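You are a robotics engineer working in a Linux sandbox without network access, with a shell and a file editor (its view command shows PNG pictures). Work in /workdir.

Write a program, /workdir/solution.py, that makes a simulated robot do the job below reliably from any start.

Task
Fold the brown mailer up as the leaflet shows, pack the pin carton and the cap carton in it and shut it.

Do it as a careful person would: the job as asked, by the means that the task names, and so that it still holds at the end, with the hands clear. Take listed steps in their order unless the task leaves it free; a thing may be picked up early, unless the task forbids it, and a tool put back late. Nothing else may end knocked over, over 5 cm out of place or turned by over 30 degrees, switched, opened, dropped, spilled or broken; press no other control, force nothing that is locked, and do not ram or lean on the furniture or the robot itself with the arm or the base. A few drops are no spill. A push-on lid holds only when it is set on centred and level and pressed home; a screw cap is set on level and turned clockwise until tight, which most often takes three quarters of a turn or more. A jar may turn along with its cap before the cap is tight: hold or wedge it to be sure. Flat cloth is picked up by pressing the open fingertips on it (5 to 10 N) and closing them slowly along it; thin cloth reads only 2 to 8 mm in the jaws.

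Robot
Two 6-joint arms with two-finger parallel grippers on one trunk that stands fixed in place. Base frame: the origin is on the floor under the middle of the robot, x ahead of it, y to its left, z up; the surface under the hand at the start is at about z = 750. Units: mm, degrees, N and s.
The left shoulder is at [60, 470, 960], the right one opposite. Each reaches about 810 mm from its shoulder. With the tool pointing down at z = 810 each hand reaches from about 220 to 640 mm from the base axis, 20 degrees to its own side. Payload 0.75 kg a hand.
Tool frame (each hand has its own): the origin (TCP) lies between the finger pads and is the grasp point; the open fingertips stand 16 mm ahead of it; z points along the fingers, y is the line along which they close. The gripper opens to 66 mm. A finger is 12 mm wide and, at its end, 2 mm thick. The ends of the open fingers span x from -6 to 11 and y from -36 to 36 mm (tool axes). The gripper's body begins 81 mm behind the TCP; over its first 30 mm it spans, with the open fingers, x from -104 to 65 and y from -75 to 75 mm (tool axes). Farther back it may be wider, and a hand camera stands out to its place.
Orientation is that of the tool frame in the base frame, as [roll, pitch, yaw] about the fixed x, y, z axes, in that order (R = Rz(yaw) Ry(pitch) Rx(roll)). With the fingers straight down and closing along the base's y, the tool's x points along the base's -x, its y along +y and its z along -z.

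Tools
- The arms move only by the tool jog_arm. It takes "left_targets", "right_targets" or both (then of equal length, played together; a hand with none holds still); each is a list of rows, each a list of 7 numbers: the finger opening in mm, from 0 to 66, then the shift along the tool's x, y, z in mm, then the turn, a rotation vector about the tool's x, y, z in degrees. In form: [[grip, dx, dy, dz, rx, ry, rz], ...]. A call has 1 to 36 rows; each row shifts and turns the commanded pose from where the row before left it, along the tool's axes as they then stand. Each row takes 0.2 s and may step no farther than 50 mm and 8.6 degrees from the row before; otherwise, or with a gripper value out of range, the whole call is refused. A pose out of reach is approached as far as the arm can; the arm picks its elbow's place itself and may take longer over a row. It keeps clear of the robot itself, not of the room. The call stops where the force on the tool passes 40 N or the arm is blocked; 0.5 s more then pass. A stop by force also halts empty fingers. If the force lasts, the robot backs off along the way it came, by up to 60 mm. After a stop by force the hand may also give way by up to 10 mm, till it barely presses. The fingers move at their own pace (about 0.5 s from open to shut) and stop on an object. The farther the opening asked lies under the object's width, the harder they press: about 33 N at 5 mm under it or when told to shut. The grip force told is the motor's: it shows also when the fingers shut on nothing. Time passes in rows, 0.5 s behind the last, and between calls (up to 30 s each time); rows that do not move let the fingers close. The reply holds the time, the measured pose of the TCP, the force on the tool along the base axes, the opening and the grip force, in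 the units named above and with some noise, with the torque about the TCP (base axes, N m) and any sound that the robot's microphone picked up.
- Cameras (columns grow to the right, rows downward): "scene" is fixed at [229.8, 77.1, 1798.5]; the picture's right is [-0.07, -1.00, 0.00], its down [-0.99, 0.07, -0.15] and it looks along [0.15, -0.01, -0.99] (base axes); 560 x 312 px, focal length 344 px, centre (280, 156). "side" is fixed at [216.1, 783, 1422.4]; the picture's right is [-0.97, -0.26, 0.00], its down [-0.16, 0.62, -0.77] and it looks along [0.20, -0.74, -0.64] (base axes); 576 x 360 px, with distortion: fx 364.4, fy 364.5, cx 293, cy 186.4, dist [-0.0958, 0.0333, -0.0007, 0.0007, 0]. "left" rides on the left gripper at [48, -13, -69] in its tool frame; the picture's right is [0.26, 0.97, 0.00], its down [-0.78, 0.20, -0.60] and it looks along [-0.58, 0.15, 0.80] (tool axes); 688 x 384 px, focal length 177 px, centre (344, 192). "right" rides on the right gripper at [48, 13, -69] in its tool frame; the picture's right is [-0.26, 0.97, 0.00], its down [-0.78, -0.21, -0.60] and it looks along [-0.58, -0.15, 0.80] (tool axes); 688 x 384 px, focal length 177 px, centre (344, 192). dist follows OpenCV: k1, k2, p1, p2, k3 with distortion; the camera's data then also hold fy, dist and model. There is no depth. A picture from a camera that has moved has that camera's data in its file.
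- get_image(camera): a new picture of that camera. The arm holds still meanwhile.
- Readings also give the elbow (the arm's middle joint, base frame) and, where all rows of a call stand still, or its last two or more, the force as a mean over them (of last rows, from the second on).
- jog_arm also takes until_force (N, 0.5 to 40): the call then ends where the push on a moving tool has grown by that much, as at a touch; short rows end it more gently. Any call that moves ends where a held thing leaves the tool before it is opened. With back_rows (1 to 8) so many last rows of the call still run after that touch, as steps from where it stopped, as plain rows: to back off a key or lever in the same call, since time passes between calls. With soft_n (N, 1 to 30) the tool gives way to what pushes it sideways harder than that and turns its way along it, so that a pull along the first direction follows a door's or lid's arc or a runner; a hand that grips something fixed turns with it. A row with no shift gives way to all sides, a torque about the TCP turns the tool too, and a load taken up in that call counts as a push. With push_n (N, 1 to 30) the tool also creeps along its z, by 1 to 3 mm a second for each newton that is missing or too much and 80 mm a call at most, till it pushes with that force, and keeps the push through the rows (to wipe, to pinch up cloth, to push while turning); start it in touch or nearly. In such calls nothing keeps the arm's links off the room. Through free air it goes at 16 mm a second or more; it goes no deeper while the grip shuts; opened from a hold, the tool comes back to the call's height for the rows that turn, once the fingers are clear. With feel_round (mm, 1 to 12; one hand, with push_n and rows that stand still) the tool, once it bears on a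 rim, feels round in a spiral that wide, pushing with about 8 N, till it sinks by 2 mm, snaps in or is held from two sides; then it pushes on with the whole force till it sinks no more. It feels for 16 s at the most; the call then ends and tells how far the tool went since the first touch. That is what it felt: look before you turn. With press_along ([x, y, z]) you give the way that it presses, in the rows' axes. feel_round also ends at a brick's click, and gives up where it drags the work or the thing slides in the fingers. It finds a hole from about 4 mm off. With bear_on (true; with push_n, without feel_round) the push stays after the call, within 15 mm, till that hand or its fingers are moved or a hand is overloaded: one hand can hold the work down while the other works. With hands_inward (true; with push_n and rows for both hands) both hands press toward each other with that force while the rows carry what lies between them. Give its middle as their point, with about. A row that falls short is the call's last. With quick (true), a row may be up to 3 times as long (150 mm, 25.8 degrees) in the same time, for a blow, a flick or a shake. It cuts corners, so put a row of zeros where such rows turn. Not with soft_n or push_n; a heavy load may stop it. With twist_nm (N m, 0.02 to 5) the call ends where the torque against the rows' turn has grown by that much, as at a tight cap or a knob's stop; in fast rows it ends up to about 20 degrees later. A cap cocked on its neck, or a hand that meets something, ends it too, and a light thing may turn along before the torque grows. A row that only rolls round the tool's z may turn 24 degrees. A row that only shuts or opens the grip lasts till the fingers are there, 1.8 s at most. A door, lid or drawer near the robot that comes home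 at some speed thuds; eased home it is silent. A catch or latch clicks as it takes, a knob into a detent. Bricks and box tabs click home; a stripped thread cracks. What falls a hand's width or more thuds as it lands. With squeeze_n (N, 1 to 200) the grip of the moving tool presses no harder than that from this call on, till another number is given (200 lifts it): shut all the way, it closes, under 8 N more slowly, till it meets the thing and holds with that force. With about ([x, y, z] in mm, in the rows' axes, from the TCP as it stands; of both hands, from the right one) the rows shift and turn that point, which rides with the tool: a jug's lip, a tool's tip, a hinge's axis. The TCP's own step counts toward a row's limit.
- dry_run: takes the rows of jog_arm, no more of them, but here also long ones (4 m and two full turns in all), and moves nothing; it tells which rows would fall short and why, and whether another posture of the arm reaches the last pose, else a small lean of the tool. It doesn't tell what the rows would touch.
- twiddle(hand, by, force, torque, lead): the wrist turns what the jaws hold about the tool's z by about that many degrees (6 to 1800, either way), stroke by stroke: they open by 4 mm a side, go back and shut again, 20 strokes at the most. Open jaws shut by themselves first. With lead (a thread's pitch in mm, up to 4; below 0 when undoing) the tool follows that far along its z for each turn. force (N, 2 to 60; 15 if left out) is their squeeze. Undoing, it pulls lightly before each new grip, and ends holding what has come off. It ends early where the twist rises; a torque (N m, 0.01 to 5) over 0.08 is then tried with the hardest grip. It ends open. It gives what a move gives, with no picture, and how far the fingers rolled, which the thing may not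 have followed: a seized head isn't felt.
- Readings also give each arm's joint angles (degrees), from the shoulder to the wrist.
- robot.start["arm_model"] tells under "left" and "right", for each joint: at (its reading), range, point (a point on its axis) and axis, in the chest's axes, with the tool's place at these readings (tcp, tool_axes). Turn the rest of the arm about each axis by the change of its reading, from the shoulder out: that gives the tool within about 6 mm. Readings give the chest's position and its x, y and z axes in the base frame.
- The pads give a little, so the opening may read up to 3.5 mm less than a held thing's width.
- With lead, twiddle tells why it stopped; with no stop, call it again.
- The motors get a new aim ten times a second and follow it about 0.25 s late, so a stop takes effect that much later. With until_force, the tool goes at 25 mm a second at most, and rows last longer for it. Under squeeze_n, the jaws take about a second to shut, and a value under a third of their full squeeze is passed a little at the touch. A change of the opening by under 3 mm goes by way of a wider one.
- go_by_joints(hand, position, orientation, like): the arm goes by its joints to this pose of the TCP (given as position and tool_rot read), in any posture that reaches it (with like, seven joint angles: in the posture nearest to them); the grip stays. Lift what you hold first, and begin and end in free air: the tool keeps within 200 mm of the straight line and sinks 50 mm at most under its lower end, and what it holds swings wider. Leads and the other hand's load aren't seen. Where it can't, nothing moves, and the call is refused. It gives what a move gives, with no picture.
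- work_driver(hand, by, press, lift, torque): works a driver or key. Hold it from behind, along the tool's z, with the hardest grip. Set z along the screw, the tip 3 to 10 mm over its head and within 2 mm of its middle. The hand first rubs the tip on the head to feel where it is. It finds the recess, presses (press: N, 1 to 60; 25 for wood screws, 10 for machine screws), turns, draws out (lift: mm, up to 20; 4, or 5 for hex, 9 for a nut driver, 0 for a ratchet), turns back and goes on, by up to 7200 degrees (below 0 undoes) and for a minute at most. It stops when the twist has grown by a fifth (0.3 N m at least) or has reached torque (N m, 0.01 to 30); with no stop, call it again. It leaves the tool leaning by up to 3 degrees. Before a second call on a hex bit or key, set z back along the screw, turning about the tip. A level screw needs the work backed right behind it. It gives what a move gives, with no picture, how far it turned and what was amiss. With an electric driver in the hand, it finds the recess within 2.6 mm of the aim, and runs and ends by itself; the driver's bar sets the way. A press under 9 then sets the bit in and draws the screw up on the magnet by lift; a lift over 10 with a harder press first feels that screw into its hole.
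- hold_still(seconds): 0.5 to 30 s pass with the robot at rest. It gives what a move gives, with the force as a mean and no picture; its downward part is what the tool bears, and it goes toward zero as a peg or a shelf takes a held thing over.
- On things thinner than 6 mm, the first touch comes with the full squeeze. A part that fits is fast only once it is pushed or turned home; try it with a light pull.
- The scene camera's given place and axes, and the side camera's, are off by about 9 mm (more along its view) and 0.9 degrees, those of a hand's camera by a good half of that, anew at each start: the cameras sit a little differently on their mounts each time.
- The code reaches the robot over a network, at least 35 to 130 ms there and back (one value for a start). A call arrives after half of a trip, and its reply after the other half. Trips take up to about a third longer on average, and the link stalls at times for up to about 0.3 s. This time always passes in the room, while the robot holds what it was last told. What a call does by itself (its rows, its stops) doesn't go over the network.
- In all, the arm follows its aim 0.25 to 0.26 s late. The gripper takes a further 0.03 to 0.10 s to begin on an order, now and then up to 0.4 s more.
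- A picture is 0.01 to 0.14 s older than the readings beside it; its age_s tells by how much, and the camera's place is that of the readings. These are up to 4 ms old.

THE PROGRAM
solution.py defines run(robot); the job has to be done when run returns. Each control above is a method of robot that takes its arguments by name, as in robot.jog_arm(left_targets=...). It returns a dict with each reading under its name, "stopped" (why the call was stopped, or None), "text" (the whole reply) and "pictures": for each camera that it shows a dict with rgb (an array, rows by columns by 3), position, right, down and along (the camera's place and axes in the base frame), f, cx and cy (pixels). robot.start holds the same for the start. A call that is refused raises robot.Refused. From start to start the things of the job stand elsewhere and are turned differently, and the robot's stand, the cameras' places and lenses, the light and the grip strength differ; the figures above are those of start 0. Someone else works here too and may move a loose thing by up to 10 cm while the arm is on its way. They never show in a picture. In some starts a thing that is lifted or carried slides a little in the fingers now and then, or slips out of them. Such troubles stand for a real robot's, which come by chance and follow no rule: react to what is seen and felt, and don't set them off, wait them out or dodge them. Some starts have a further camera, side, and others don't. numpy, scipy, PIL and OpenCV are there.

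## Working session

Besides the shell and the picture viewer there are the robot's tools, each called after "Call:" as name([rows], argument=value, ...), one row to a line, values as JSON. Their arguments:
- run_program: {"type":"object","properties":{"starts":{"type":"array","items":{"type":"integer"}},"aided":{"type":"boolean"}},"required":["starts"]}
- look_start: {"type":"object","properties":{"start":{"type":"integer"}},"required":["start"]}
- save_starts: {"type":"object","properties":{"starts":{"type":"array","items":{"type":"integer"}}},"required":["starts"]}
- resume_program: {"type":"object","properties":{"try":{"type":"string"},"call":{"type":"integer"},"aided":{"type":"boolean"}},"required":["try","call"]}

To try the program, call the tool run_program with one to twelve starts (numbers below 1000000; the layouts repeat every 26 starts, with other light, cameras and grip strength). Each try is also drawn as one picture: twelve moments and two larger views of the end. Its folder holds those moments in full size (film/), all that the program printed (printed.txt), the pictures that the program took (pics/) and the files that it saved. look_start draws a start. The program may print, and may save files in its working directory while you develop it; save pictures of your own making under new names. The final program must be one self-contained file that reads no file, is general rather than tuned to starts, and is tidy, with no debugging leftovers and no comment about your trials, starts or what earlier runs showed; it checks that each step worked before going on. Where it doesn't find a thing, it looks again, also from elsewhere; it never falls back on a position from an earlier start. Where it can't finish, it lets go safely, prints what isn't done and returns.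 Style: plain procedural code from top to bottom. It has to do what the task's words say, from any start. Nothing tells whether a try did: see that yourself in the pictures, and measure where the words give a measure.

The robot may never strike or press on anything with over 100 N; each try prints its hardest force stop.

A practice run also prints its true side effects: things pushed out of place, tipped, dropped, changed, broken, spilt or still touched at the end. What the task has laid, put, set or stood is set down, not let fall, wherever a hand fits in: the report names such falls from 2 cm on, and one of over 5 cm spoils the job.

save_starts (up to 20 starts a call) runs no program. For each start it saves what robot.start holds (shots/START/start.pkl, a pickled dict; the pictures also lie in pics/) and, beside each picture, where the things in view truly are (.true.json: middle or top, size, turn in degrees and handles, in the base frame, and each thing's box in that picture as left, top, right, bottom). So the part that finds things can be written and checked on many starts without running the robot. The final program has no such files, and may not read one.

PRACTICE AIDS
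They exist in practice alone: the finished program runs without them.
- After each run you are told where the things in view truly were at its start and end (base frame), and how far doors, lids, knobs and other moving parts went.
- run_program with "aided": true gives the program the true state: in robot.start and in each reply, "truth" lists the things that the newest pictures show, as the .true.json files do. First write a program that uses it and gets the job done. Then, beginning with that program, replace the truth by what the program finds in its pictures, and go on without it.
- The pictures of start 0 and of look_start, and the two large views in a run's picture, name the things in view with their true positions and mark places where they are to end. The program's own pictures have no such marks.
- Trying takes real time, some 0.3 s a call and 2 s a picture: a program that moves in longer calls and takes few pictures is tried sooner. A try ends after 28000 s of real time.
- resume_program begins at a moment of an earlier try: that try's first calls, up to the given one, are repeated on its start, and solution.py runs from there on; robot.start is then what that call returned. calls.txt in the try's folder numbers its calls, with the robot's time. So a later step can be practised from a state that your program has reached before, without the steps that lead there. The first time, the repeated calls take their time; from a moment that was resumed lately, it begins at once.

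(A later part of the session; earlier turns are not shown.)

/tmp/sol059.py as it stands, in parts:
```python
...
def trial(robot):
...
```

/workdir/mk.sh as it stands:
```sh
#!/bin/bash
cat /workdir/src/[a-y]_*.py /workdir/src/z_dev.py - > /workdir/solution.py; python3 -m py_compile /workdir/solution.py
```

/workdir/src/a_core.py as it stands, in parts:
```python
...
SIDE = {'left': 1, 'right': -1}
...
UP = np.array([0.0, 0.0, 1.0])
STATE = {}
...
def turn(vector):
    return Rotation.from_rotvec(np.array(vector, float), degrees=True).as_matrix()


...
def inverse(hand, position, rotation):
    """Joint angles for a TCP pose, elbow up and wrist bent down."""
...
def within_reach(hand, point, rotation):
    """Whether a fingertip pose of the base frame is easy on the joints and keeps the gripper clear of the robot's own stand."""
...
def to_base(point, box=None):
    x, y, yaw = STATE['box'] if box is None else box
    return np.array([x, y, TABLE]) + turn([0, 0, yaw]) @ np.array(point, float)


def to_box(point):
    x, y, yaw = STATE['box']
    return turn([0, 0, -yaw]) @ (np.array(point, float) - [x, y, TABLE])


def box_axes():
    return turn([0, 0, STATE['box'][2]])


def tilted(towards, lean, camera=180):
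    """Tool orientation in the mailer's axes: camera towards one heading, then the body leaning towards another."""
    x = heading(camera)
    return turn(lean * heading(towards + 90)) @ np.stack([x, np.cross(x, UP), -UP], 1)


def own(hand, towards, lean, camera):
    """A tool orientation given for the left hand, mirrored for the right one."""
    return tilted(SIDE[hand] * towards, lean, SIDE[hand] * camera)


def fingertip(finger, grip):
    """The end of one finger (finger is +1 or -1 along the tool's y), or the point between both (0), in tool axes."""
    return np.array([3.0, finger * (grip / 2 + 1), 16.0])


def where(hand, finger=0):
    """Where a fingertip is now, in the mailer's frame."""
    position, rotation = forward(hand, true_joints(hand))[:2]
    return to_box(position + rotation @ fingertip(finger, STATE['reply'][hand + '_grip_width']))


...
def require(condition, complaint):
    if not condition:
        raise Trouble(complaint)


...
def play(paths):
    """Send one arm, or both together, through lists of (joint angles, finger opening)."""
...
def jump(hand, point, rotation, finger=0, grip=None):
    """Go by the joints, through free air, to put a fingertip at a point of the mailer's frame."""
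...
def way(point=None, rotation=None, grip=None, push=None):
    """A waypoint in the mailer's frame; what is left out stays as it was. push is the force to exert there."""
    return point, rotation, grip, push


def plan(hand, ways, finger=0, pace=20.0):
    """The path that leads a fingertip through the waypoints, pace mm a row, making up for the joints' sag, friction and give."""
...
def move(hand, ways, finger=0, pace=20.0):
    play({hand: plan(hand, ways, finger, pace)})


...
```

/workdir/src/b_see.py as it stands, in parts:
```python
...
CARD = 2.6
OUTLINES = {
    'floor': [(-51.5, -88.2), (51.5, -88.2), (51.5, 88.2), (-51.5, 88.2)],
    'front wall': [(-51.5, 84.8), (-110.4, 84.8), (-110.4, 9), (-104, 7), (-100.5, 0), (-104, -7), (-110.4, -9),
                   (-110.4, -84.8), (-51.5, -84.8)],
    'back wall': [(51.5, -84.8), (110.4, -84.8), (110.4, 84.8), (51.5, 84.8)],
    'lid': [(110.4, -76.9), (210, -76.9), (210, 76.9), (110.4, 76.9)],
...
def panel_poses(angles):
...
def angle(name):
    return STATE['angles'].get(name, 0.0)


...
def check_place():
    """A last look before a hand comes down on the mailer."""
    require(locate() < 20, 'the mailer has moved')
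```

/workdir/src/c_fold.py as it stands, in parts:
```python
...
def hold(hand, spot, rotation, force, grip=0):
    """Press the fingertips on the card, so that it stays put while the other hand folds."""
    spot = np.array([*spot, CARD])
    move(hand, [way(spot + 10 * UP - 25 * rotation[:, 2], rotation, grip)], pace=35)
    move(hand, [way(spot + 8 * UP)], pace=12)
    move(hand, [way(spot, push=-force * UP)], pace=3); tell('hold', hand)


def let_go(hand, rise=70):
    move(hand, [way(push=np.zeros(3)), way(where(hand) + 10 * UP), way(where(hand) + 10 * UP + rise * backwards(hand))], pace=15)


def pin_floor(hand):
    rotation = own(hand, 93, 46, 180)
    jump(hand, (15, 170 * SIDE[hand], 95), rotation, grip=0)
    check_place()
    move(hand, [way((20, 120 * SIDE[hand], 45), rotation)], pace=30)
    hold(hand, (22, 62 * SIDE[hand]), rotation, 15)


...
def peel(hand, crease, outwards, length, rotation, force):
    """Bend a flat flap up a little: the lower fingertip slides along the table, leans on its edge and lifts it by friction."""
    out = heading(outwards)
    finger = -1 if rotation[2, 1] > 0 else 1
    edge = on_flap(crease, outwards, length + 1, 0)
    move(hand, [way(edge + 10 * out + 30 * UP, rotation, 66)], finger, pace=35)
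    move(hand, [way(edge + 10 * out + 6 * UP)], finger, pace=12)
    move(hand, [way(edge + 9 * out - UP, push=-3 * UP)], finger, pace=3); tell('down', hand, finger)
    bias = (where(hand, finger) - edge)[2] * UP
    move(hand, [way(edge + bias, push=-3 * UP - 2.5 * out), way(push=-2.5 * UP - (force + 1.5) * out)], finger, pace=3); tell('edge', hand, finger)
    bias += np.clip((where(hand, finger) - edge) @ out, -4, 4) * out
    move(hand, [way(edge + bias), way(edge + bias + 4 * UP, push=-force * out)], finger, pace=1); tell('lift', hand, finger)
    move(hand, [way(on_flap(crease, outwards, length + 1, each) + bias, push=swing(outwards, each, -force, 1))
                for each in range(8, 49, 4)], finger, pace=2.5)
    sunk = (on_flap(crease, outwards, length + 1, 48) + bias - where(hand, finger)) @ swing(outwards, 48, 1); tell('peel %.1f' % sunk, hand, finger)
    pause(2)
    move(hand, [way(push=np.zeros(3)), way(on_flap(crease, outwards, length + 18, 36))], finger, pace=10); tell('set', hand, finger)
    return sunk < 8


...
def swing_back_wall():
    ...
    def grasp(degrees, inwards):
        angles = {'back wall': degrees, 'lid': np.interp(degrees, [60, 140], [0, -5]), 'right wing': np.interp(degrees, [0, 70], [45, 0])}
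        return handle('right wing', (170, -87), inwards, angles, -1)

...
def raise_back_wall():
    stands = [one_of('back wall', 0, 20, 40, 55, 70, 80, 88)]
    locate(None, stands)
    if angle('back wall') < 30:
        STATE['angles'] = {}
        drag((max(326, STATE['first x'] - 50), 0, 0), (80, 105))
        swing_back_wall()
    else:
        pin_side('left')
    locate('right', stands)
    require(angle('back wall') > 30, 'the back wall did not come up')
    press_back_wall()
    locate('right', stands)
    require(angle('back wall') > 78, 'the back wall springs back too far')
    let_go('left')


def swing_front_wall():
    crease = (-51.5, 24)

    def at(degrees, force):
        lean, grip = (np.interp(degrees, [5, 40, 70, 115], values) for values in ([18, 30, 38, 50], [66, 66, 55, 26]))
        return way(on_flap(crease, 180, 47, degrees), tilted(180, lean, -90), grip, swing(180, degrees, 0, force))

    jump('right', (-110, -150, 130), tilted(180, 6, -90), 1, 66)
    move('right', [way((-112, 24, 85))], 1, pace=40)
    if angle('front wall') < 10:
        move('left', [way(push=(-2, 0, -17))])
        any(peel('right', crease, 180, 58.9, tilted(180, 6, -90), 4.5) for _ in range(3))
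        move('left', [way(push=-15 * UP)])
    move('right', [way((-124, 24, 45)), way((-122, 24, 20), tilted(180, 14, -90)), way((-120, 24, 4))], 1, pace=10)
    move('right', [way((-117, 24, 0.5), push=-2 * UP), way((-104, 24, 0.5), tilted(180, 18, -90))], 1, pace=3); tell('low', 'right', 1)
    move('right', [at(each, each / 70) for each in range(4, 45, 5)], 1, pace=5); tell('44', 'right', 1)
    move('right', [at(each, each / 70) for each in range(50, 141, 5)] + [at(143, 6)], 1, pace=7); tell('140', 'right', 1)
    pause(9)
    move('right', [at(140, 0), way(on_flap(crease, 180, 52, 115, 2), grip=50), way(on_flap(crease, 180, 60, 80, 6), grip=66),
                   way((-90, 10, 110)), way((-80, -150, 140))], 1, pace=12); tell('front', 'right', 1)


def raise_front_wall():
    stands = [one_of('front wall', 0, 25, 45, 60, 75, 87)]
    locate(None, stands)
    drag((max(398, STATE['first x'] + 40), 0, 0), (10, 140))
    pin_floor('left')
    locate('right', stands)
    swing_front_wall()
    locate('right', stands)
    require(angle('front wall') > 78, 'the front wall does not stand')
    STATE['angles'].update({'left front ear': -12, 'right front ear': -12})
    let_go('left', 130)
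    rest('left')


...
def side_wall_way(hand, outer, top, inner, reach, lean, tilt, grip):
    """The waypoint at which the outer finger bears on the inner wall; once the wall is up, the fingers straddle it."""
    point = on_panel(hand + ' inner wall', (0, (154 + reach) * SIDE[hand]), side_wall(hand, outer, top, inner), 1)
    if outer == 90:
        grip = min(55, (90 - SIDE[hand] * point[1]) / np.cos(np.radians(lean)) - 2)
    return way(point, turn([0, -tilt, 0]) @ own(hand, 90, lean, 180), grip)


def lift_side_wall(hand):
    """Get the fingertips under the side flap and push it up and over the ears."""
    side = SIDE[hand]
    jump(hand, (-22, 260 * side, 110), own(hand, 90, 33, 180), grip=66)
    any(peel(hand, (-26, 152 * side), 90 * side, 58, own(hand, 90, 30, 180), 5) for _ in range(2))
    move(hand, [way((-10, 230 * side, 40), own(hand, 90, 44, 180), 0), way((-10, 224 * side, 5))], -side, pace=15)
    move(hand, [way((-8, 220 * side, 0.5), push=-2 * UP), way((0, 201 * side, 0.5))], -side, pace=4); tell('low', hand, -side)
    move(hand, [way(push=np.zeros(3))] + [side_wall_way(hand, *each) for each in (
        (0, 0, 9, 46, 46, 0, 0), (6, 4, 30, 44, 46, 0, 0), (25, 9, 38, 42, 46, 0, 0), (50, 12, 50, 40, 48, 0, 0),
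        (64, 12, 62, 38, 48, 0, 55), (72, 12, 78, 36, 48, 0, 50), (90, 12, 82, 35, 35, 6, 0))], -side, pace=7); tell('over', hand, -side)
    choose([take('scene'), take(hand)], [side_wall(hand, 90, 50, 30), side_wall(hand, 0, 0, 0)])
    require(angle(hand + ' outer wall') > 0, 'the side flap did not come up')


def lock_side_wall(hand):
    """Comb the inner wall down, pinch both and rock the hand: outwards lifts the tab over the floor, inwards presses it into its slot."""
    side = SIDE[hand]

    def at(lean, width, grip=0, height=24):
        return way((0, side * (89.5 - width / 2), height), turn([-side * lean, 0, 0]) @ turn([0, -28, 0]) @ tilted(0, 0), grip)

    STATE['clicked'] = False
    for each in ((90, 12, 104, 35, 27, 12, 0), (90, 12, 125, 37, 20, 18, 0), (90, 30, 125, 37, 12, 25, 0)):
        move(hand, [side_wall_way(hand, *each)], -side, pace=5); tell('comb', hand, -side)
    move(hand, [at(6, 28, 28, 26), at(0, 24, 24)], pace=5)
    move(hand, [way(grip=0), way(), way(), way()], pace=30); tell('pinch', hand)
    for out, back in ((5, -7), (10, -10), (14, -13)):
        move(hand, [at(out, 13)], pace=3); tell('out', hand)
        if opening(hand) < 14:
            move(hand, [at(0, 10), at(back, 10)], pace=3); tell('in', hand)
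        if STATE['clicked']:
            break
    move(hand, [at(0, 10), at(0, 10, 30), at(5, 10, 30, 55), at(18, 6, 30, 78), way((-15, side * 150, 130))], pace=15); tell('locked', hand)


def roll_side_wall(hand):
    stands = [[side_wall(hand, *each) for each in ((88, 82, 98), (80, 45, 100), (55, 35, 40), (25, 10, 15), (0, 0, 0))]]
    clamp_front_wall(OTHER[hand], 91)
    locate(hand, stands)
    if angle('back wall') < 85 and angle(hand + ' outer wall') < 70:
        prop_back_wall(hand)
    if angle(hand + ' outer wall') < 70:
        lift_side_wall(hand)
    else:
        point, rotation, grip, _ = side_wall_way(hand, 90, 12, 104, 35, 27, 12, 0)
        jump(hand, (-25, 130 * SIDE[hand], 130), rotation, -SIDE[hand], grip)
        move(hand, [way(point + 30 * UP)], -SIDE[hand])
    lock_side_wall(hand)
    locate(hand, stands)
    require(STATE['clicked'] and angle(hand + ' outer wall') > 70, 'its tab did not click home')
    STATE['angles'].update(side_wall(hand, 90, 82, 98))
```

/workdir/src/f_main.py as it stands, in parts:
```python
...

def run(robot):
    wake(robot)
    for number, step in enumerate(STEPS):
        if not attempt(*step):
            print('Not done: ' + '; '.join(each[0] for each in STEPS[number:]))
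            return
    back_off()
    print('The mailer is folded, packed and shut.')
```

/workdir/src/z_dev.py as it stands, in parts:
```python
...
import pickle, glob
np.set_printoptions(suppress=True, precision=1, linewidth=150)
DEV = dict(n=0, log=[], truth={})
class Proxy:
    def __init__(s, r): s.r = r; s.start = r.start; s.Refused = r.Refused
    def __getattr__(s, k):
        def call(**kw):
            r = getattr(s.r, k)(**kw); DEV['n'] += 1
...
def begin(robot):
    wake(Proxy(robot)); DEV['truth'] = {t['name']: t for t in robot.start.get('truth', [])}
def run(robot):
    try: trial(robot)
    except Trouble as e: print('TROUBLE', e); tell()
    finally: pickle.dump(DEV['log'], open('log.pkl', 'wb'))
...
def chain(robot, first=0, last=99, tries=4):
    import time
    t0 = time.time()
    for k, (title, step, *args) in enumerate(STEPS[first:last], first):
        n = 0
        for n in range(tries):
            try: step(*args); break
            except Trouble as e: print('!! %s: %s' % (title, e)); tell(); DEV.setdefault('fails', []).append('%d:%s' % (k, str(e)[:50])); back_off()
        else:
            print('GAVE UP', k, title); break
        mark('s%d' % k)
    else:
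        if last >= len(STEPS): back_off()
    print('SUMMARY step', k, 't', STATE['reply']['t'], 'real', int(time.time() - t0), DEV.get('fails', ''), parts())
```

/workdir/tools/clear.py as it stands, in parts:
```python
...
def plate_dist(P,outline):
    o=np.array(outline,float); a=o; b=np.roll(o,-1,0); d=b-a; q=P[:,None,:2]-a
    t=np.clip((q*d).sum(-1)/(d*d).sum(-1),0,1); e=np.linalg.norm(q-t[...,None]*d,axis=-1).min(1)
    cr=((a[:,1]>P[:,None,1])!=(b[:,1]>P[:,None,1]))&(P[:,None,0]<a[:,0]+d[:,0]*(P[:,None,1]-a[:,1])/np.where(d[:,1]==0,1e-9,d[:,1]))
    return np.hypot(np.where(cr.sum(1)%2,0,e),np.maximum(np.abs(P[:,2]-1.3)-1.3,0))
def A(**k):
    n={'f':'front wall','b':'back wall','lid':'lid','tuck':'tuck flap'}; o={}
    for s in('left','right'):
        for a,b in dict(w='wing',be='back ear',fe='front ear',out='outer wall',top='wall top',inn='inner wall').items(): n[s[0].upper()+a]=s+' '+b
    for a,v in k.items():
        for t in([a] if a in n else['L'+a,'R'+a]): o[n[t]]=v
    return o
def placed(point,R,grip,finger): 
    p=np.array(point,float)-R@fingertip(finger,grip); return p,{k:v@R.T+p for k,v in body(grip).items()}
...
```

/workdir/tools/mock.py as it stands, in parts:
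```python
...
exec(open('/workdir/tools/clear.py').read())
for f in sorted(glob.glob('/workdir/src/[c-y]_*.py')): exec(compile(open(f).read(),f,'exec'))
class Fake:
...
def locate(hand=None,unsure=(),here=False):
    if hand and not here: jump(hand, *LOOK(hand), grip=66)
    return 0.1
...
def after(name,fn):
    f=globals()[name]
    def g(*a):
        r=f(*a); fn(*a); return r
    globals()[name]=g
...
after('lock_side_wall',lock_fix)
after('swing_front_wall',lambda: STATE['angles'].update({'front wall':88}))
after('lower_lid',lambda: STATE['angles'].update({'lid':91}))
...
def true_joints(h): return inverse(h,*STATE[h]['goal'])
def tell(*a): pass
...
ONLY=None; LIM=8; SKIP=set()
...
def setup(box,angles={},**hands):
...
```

```bash
cd /workdir && cat > tools/ed.py <<'E'
def ed(f,*pairs):
    p='/workdir/src/'+f+'.py'; s=open(p).read()
    for a,b in zip(pairs[::2],pairs[1::2]):
        assert s.count(a)==1,(s.count(a),a); s=s.replace(a,b)
    open(p,'w').write(s)
def fn(f,name,text):
    import re
    p='/workdir/src/'+f+'.py'; s=open(p).read()
    m=re.search(r'^def %s\(.*?(?=^\S|\Z)'%name,s.replace('\n\n\n#','\n\n\n#'),re.S|re.M) if False else None
    i=s.index('\ndef %s('%name)+1; m=re.search(r'\n\n\n(?=\S)',s[i:]); j=i+m.start() if m else len(s)
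    open(p,'w').write(s[:i]+text.strip('\n')+(s[j:] if m else '\n'))
E
python3 - <<'E'
exec(open('/workdir/tools/ed.py').read())
fn('c_fold','drag','''
def drag(goal, tolerance):
    """Press both hands on the card, either side of its middle, and slide it over the table to goal = (x, y, yaw)."""
    flat = angle('back wall') < 30
    spots = {hand: np.array([80, 105 * side, CARD] if flat else [-10, 172 * side, CARD]) for hand, side in SIDE.items()}
    postures = [(65, 18), (85, 33), (115, 28), (100, 40)] if flat else [(100, 28), (90, 38), (120, 30), (100, 15)]
    for _ in range(3):
        if np.abs((STATE['box'] - goal) / tolerance).max() < 1:
            return
        leans = {}
        for hand in SIDE:
            easy = [each for each in (own(hand, towards, lean, 180) for towards, lean in postures)
                    if all(within_reach(hand, to_base(spots[hand] + rise * UP, box), each)
                           for box in np.linspace(STATE['box'], goal, 5) for rise in (0, 40))]
            require(easy, 'the mailer lies out of reach')
            leans[hand] = easy[0]
            jump(hand, spots[hand] + (0, 50 * SIDE[hand], 110), box_axes().T @ leans[hand], grip=0)
        check_place()
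        for hand in SIDE:
            hold(hand, spots[hand][:2], box_axes().T @ leans[hand], 10)
        touched = {hand: where(hand) for hand in SIDE}
        boxes = np.linspace(STATE['box'], goal, 3 + int(np.linalg.norm((STATE['box'] - goal) * (1, 1, 2.4)) / 7))
        paths, pulls = {}, {}
        for hand in SIDE:
            points = np.array([to_box(to_base(spots[hand], box)) for box in boxes])
            pulls[hand] = [4.2 * step / np.linalg.norm(step) - 10 * UP for step in np.diff(points, axis=0)]
            paths[hand] = plan(hand, [way(push=pulls[hand][0])] + [way(point, push=pull) for point, pull in zip(points[1:], pulls[hand])])
        play(paths)
        STATE['box'] = np.array(goal, float); tell('dragged', 'left'); tell('', 'right')
        short = {hand: np.clip(touched[hand] - where(hand), -15, 15) * (1, 1, 0) for hand in SIDE}
        play({hand: plan(hand, [way(spots[hand] + share * short[hand]) for share in (0.4, 0.8, 1.2)] + [way(), way()]
                         + [way(spots[hand], push=-10 * UP)], pace=30) for hand in SIDE}); tell('dragged', 'left'); tell('', 'right')
        for hand in SIDE:
            let_go(hand, 90)
            jump(hand, (0, 280 * SIDE[hand], 170), own(hand, 90, 30, 180))
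        locate()
    require(np.abs((STATE['box'] - goal) / tolerance).max() < 1.6, 'the mailer did not slide into place')


def slide(hand, goal):
    """Slide the card to goal = (x, y) under the hand that pins it."""
    position, rotation = STATE[hand]['goal']
    point, press = to_box(position + rotation @ fingertip(0, 0)), STATE[hand]['push']
    shift = box_axes().T @ np.r_[goal - STATE['box'][:2], 0]
    if np.linalg.norm(shift) > 10:
        move(hand, [way(push=4.2 * shift / np.linalg.norm(shift) - 10 * UP), way(point + shift), way(), way(), way(push=press)], pace=8)
        STATE['box'] = np.r_[goal, STATE['box'][2]]; tell('slid', hand)
''')
ed('c_fold',
"""    bias += np.clip((where(hand, finger) - edge) @ out, -4, 4) * out
""","""    gap = (where(hand, finger) - edge) @ out
    bias += np.clip(gap, -4, 4) * out
""",
"return sunk < 8","return sunk < 8 or gap < -16",
"drag((max(326, STATE['first x'] - 50), 0, 0), (80, 105))","drag((max(326, STATE['first x'] - 50), 0, 0), (10, 14, 4))",
"[60, 140], [0, -5])","[50, 130], [0, -8])",
"""    drag((max(398, STATE['first x'] + 40), 0, 0), (10, 140))
    pin_floor('left')
    locate('right', stands)
    swing_front_wall()
""","""    drag((365, 0, 0), (60, 45, 8))
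    pin_floor('left')
    slide('left', np.array([max(398, STATE['first x'] + 40), 0]))
    locate('right', stands)
    swing_front_wall(stands)
""",
"def swing_front_wall():","def swing_front_wall(stands):",
"""        move('left', [way(push=(-2, 0, -17))])
        any(peel('right', crease, 180, 58.9, tilted(180, 6, -90), 4.5) for _ in range(3))
        move('left', [way(push=-15 * UP)])
""","""        move('left', [way(push=(-2, 0, -23))])
        for _ in range(3):
            raised = peel('right', crease, 180, 58.9, tilted(180, 6, -90), 4.5)
            locate(None, stands)
            if raised:
                break
        move('left', [way(push=-17 * UP)])
""",
"""    any(peel(hand, (-26, 152 * side), 90 * side, 58, own(hand, 90, 30, 180), 5) for _ in range(2))
""","""    for tries in range(3):
        if peel(hand, (-26, 152 * side), 90 * side, 58, own(hand, 90, 30, 180), 5) and tries:
            break
""",
"""way((-8, 220 * side, 0.5), push=-2 * UP), way((0, 201 * side, 0.5))]""","""way((-8, 220 * side, 1)), way((0, 201 * side, 1.2))]""",
"""[way(push=np.zeros(3))] + [side_wall_way""","""[side_wall_way""",
"""way((0, side * (89.5 - width / 2), height), turn([-side * lean, 0, 0]) @ turn([0, -28, 0])""","""way((9, side * (89.5 - width / 2), height), turn([-side * lean, 0, 0]) @ turn([0, -37, 0])""",
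"""((90, 12, 104, 35, 27, 12, 0), (90, 12, 125, 37, 20, 18, 0), (90, 30, 125, 37, 12, 25, 0))""","""((90, 12, 104, 35, 27, 14, 0), (90, 12, 125, 37, 20, 22, 0), (90, 30, 125, 37, 12, 30, 0))""",
"""side_wall_way(hand, 90, 12, 104, 35, 27, 12, 0)""","""side_wall_way(hand, 90, 12, 104, 35, 27, 14, 0)""",
"""(0, (154 + reach) * SIDE[hand])""","""(tilt / 4, (154 + reach) * SIDE[hand])""",
"((5, -7), (10, -10), (14, -13))","((5, -7), (10, -10), (12, -12))",
)
ed('z_dev',"np.set_printoptions(suppress=True, precision=1, linewidth=150)\n","""np.set_printoptions(suppress=True, precision=1, linewidth=150)
import builtins
say = builtins.print
def logprint(*a):
    with open('log.txt', 'a') as f: say(*a, file=f)
""","""def run(robot):
    try: trial(robot)""","""def run(robot):
    globals()['print'] = logprint
    try: trial(robot)""",
"except Trouble as e: print('TROUBLE', e); tell()","except Trouble as e: say('TROUBLE', e); tell()",
"    print('SUMMARY step', k,","    say('SUMMARY step', k,")
E
cat > /tmp/m2.py <<'E'
LIM=8; ONLY=None
base=A(b=87,f=88,lid=6,be=86,fe=86,Rw=12)
after('swing_front_wall',lambda s: STATE['angles'].update({'front wall':88})) if 0 else None
SKIP={'left inner wall','left outer wall','left wall top','left front ear','left back ear'}
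setup((378,0,0),base); roll_side_wall('left'); print(true_joints('right'))
print('== front'); SKIP={'front wall'}
for box in ((326,0,-4),(310,40,7),(326,60,30),(420,-60,-30)):
    print(box); setup(box,A(b=87,lid=5,be=-10,Rw=12)); raise_front_wall()
E
sed -i "s/after('swing_front_wall',lambda: /after('swing_front_wall',lambda *a: /" tools/mock.py; python3 tools/mock.py < /tmp/m2.py 2>&1 | cut -c1-220
```

```text
roll_side_wall:367>clamp_front_wall:259 r move t/front wall 0@2; f/front wall 0@2
clamp_front_wall:261>press_down:241 r move f/front wall 0@0; t/front wall 0@0
roll_side_wall:367>clamp_front_wall:262 r move f/front wall 0@2; t/front wall 0@0
roll_side_wall:377>lock_side_wall:353 l move q6=15..16 
roll_side_wall:377>lock_side_wall:354 l move dummy/tuck flap 6@0; f/front wall 1@5
roll_side_wall:377>lock_side_wall:355 l move f/front wall 1@0
roll_side_wall:377>lock_side_wall:357 l move f/front wall 1@0
roll_side_wall:377>lock_side_wall:359 l move f/front wall 0@6; motor/OTHER 23@6
roll_side_wall:377>lock_side_wall:357 l move f/front wall 0@0
roll_side_wall:377>lock_side_wall:359 l move f/front wall 0@10; motor/OTHER 15@10; dummy/OTHER 24@10
roll_side_wall:377>lock_side_wall:357 l move f/front wall 0@0; motor/OTHER 20@0
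roll_side_wall:377>lock_side_wall:359 l move f/front wall 0@13; motor/OTHER 9@13; dummy/OTHER 19@13
roll_side_wall:377>lock_side_wall:362 l move f/front wall 0@0; motor/OTHER 20@0; rail/OTHER 15@6
[ 51.  34. 101.  49.  27. -79.]
== front
(326, 0, -4)
pin_floor:48>hold:34 l move f/Lwing 5@1
pin_floor:48>hold:35 l move f/Lwing 5@2; motor/Lwing 4@2
pin_floor:48>hold:36 l move f/Lwing 5@0; motor/Lwing 4@0
Traceback (most recent call last):
  File "/workdir/tools/mock.py", line 76, in <module>
    exec(sys.stdin.read())
    ~~~~^^^^^^^^^^^^^^^^^^
  File "<string>", line 8, in <module>
  File "/workdir/src/c_fold.py", line 222, in raise_front_wall
    slide('left', np.array([max(398, STATE['first x'] + 40), 0]))
                                     ~~~~~^^^^^^^^^^^
KeyError: 'first x'
```

```bash
cd /workdir && cat > /tmp/m3.py <<'E'
setup((378,0,0),A(b=87,f=90,lid=5,be=90,fe=90,Rw=12))
poses=panel_poses(STATE['angles'])
for T in (24,28,32,36,42,48):
  s=''
  for a0 in (0,6,12,18,24):
    m=[99,99,99]
    for lean in (8,0,-8):
        R=turn([-lean,0,0])@turn([0,-T,0])@tilted(0,0); p,B=placed((a0,84,26),R,10,0)
        P=np.vstack([v for k,v in B.items() if k[0] in 'ft']); Q=np.vstack([v for k,v in B.items() if k[0] not in 'ft'])
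        def sd(P,n):
            L=(P-poses[n][1])@poses[n][0]; return plate_dist(L,OUTLINES[n]).min()
        m[0]=min(m[0],sd(P,'front wall')); m[1]=min(m[1],*[sd(Q,n) for n in ('lid','tuck flap','left wing')])
        q=inverse('left',to_base(p),R); m[2]=min(m[2],q[4])
    s+=' | %d: %d %d q%d'%(a0,*m)
  print(T,s)
E
python3 tools/mock.py < /tmp/m3.py; sed -i "s/^base=/STATE0={'first x':370}\n_s=setup\ndef setup(*a,**k): _s(*a,**k); STATE.update(STATE0)\nbase=/" /tmp/m2.py;  python3 tools/mock.py < /tmp/m2.py 2>&1 | cut -c1-220 | sed -n '/== front/,$p'
```

```text
24  | 0: 9 0 q30 | 6: 13 0 q30 | 12: 17 0 q30 | 18: 21 0 q30 | 24: 26 0 q30
28  | 0: 5 0 q29 | 6: 8 0 q29 | 12: 12 0 q29 | 18: 16 0 q29 | 24: 22 0 q29
32  | 0: 1 11 q29 | 6: 4 5 q29 | 12: 7 0 q29 | 18: 12 0 q29 | 24: 17 0 q29
36  | 0: 0 21 q31 | 6: 0 15 q31 | 12: 2 9 q30 | 18: 7 3 q30 | 24: 12 0 q30
42  | 0: 0 37 q35 | 6: 0 31 q34 | 12: 0 25 q34 | 18: 0 19 q34 | 24: 4 13 q33
48  | 0: 0 54 q40 | 6: 0 48 q39 | 12: 0 42 q39 | 18: 0 36 q39 | 24: 0 30 q38
== front
(326, 0, -4)
pin_floor:48>hold:34 l move f/Lwing 5@1
pin_floor:48>hold:35 l move f/Lwing 5@2; motor/Lwing 4@2
pin_floor:48>hold:36 l move f/Lwing 5@0; motor/Lwing 4@0
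raise_front_wall:222>slide:101 l move f/Lwing 0@2; motor/Lwing 0@5; f/Lback ear 0@3; f/back wall 0@3; rail/lid 1@4; rail/Lwing 0@4; t/back wall 0@4; t/Lback ear 0@6; cam/Lwing 5@8
raise_front_wall:224>swing_front_wall:201 l move f/Lwing 5@0; motor/Lwing 4@0
swing_front_wall:203>peel:118 r move f/OTHER 24@21
swing_front_wall:203>peel:122 r move f/OTHER 24@0
raise_front_wall:224>swing_front_wall:207 l move f/Lwing 5@0; motor/Lwing 4@0
raise_front_wall:228>let_go:40 l move f/Lwing 5@5; motor/Lwing 4@0
(310, 40, 7)
pin_floor:48>hold:34 l move f/Lwing 5@1
pin_floor:48>hold:35 l move f/Lwing 5@2; motor/Lwing 4@2
pin_floor:48>hold:36 l move f/Lwing 5@0; motor/Lwing 4@0
raise_front_wall:222>slide:101 l move f/Lwing 0@2; motor/Lwing 0@4; f/Lback ear 0@3; f/back wall 0@3; f/lid 0@5; rail/lid 0@3; rail/Lwing 0@3; t/back wall 0@4; rail/Lback ear 0@9; cam/Lwing 0@9; cam/lid 0@12; cam/Lback e
raise_front_wall:224>swing_front_wall:201 l move f/Lwing 5@0; motor/Lwing 4@0
swing_front_wall:203>peel:118 r move f/OTHER 24@21
swing_front_wall:203>peel:122 r move f/OTHER 24@0
raise_front_wall:224>swing_front_wall:207 l move f/Lwing 5@0; motor/Lwing 4@0
raise_front_wall:228>let_go:40 l move f/Lwing 5@5; motor/Lwing 4@0
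(326, 60, 30)
Traceback (most recent call last):
  File "/workdir/tools/mock.py", line 76, in <module>
    exec(sys.stdin.read())
    ~~~~^^^^^^^^^^^^^^^^^^
  File "<string>", line 11, in <module>
  File "/workdir/src/c_fold.py", line 220, in raise_front_wall
    drag((365, 0, 0), (60, 45, 8))
    ~~~~^^^^^^^^^^^^^^^^^^^^^^^^^^
  File "/workdir/src/c_fold.py", line 70, in drag
    require(easy, 'the mailer lies out of reach')
    ~~~~~~~^^^^^^^^^^^^^^^^^^^^^^^^^^^^^^^^^^^^^^
  File "<string>", line 152, in require
Trouble: the mailer lies out of reach
```

```bash
cd /workdir && python3 - <<'E'
exec(open('/workdir/tools/ed.py').read())
ed('c_fold',
"way((9, side * (89.5","way((11, side * (89.5","turn([0, -37, 0])","turn([0, -36, 0])",
"(90, 30, 125, 37, 12, 30, 0)","(90, 30, 125, 37, 11, 31, 0)",
"own(hand, 93, 46, 180)","own(hand, 97, 46, 180)","(22, 62 * SIDE[hand])","(21, 62 * SIDE[hand])",
"""    postures = [(65, 18), (85, 33), (115, 28), (100, 40)] if flat else [(100, 28), (90, 38), (120, 30), (100, 15)]
""","""    postures = ([(65, 18, 180), (85, 33, 180), (115, 28, 180), (100, 40, 180)] if flat else
                [(100, 28, 180), (90, 38, 180), (120, 30, 180), (90, 35, 90), (50, 25, 90), (30, 15, 60)])
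""","own(hand, towards, lean, 180) for towards, lean in postures","own(hand, *posture) for posture in postures")
E
python3 tools/mock.py < /tmp/m2.py 2>&1 | cut -c1-160 | sed -n '/== front/,$p' | grep -v "slide\|swing_front"
./mk.sh <<'E'
def trial(robot):
    begin(robot); chain(robot,0,99,2)
E
```

```text
== front
(326, 0, -4)
pin_floor:48>hold:35 l move motor/Lwing 0@2
pin_floor:48>hold:36 l move motor/Lwing 0@3
raise_front_wall:229>let_go:40 l move motor/Lwing 0@0
(310, 40, 7)
pin_floor:48>hold:35 l move motor/Lwing 0@2
pin_floor:48>hold:36 l move motor/Lwing 0@3
raise_front_wall:229>let_go:40 l move motor/Lwing 0@0
(326, 60, 30)
Traceback (most recent call last):
  File "/workdir/tools/mock.py", line 76, in <module>
    exec(sys.stdin.read())
    ~~~~^^^^^^^^^^^^^^^^^^
  File "<string>", line 11, in <module>
  File "/workdir/src/c_fold.py", line 221, in raise_front_wall
    drag((365, 0, 0), (60, 45, 8))
    ~~~~^^^^^^^^^^^^^^^^^^^^^^^^^^
  File "/workdir/src/c_fold.py", line 71, in drag
    require(easy, 'the mailer lies out of reach')
    ~~~~~~~^^^^^^^^^^^^^^^^^^^^^^^^^^^^^^^^^^^^^^
  File "<string>", line 152, in require
Trouble: the mailer lies out of reach
```

```bash
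cd /workdir && python3 - <<'E'
exec(open('/workdir/tools/ed.py').read())
ed('c_fold',"own(hand, 97, 46, 180)","own(hand, 92, 46, 180)","(21, 62 * SIDE[hand])","(21, 67 * SIDE[hand])")
E
python3 tools/mock.py < /tmp/m2.py 2>&1 | cut -c1-160 | sed -n '/== front/,$p' | grep -v "slide\|swing_front" | head -5
./mk.sh <<'E'
def trial(robot):
    begin(robot); chain(robot,0,99,2)
E
```

```text
== front
(326, 0, -4)
pin_floor:48>hold:34 l move f/Lwing 5@1
pin_floor:48>hold:35 l move f/Lwing 5@0
pin_floor:48>hold:36 l move f/Lwing 5@0
```

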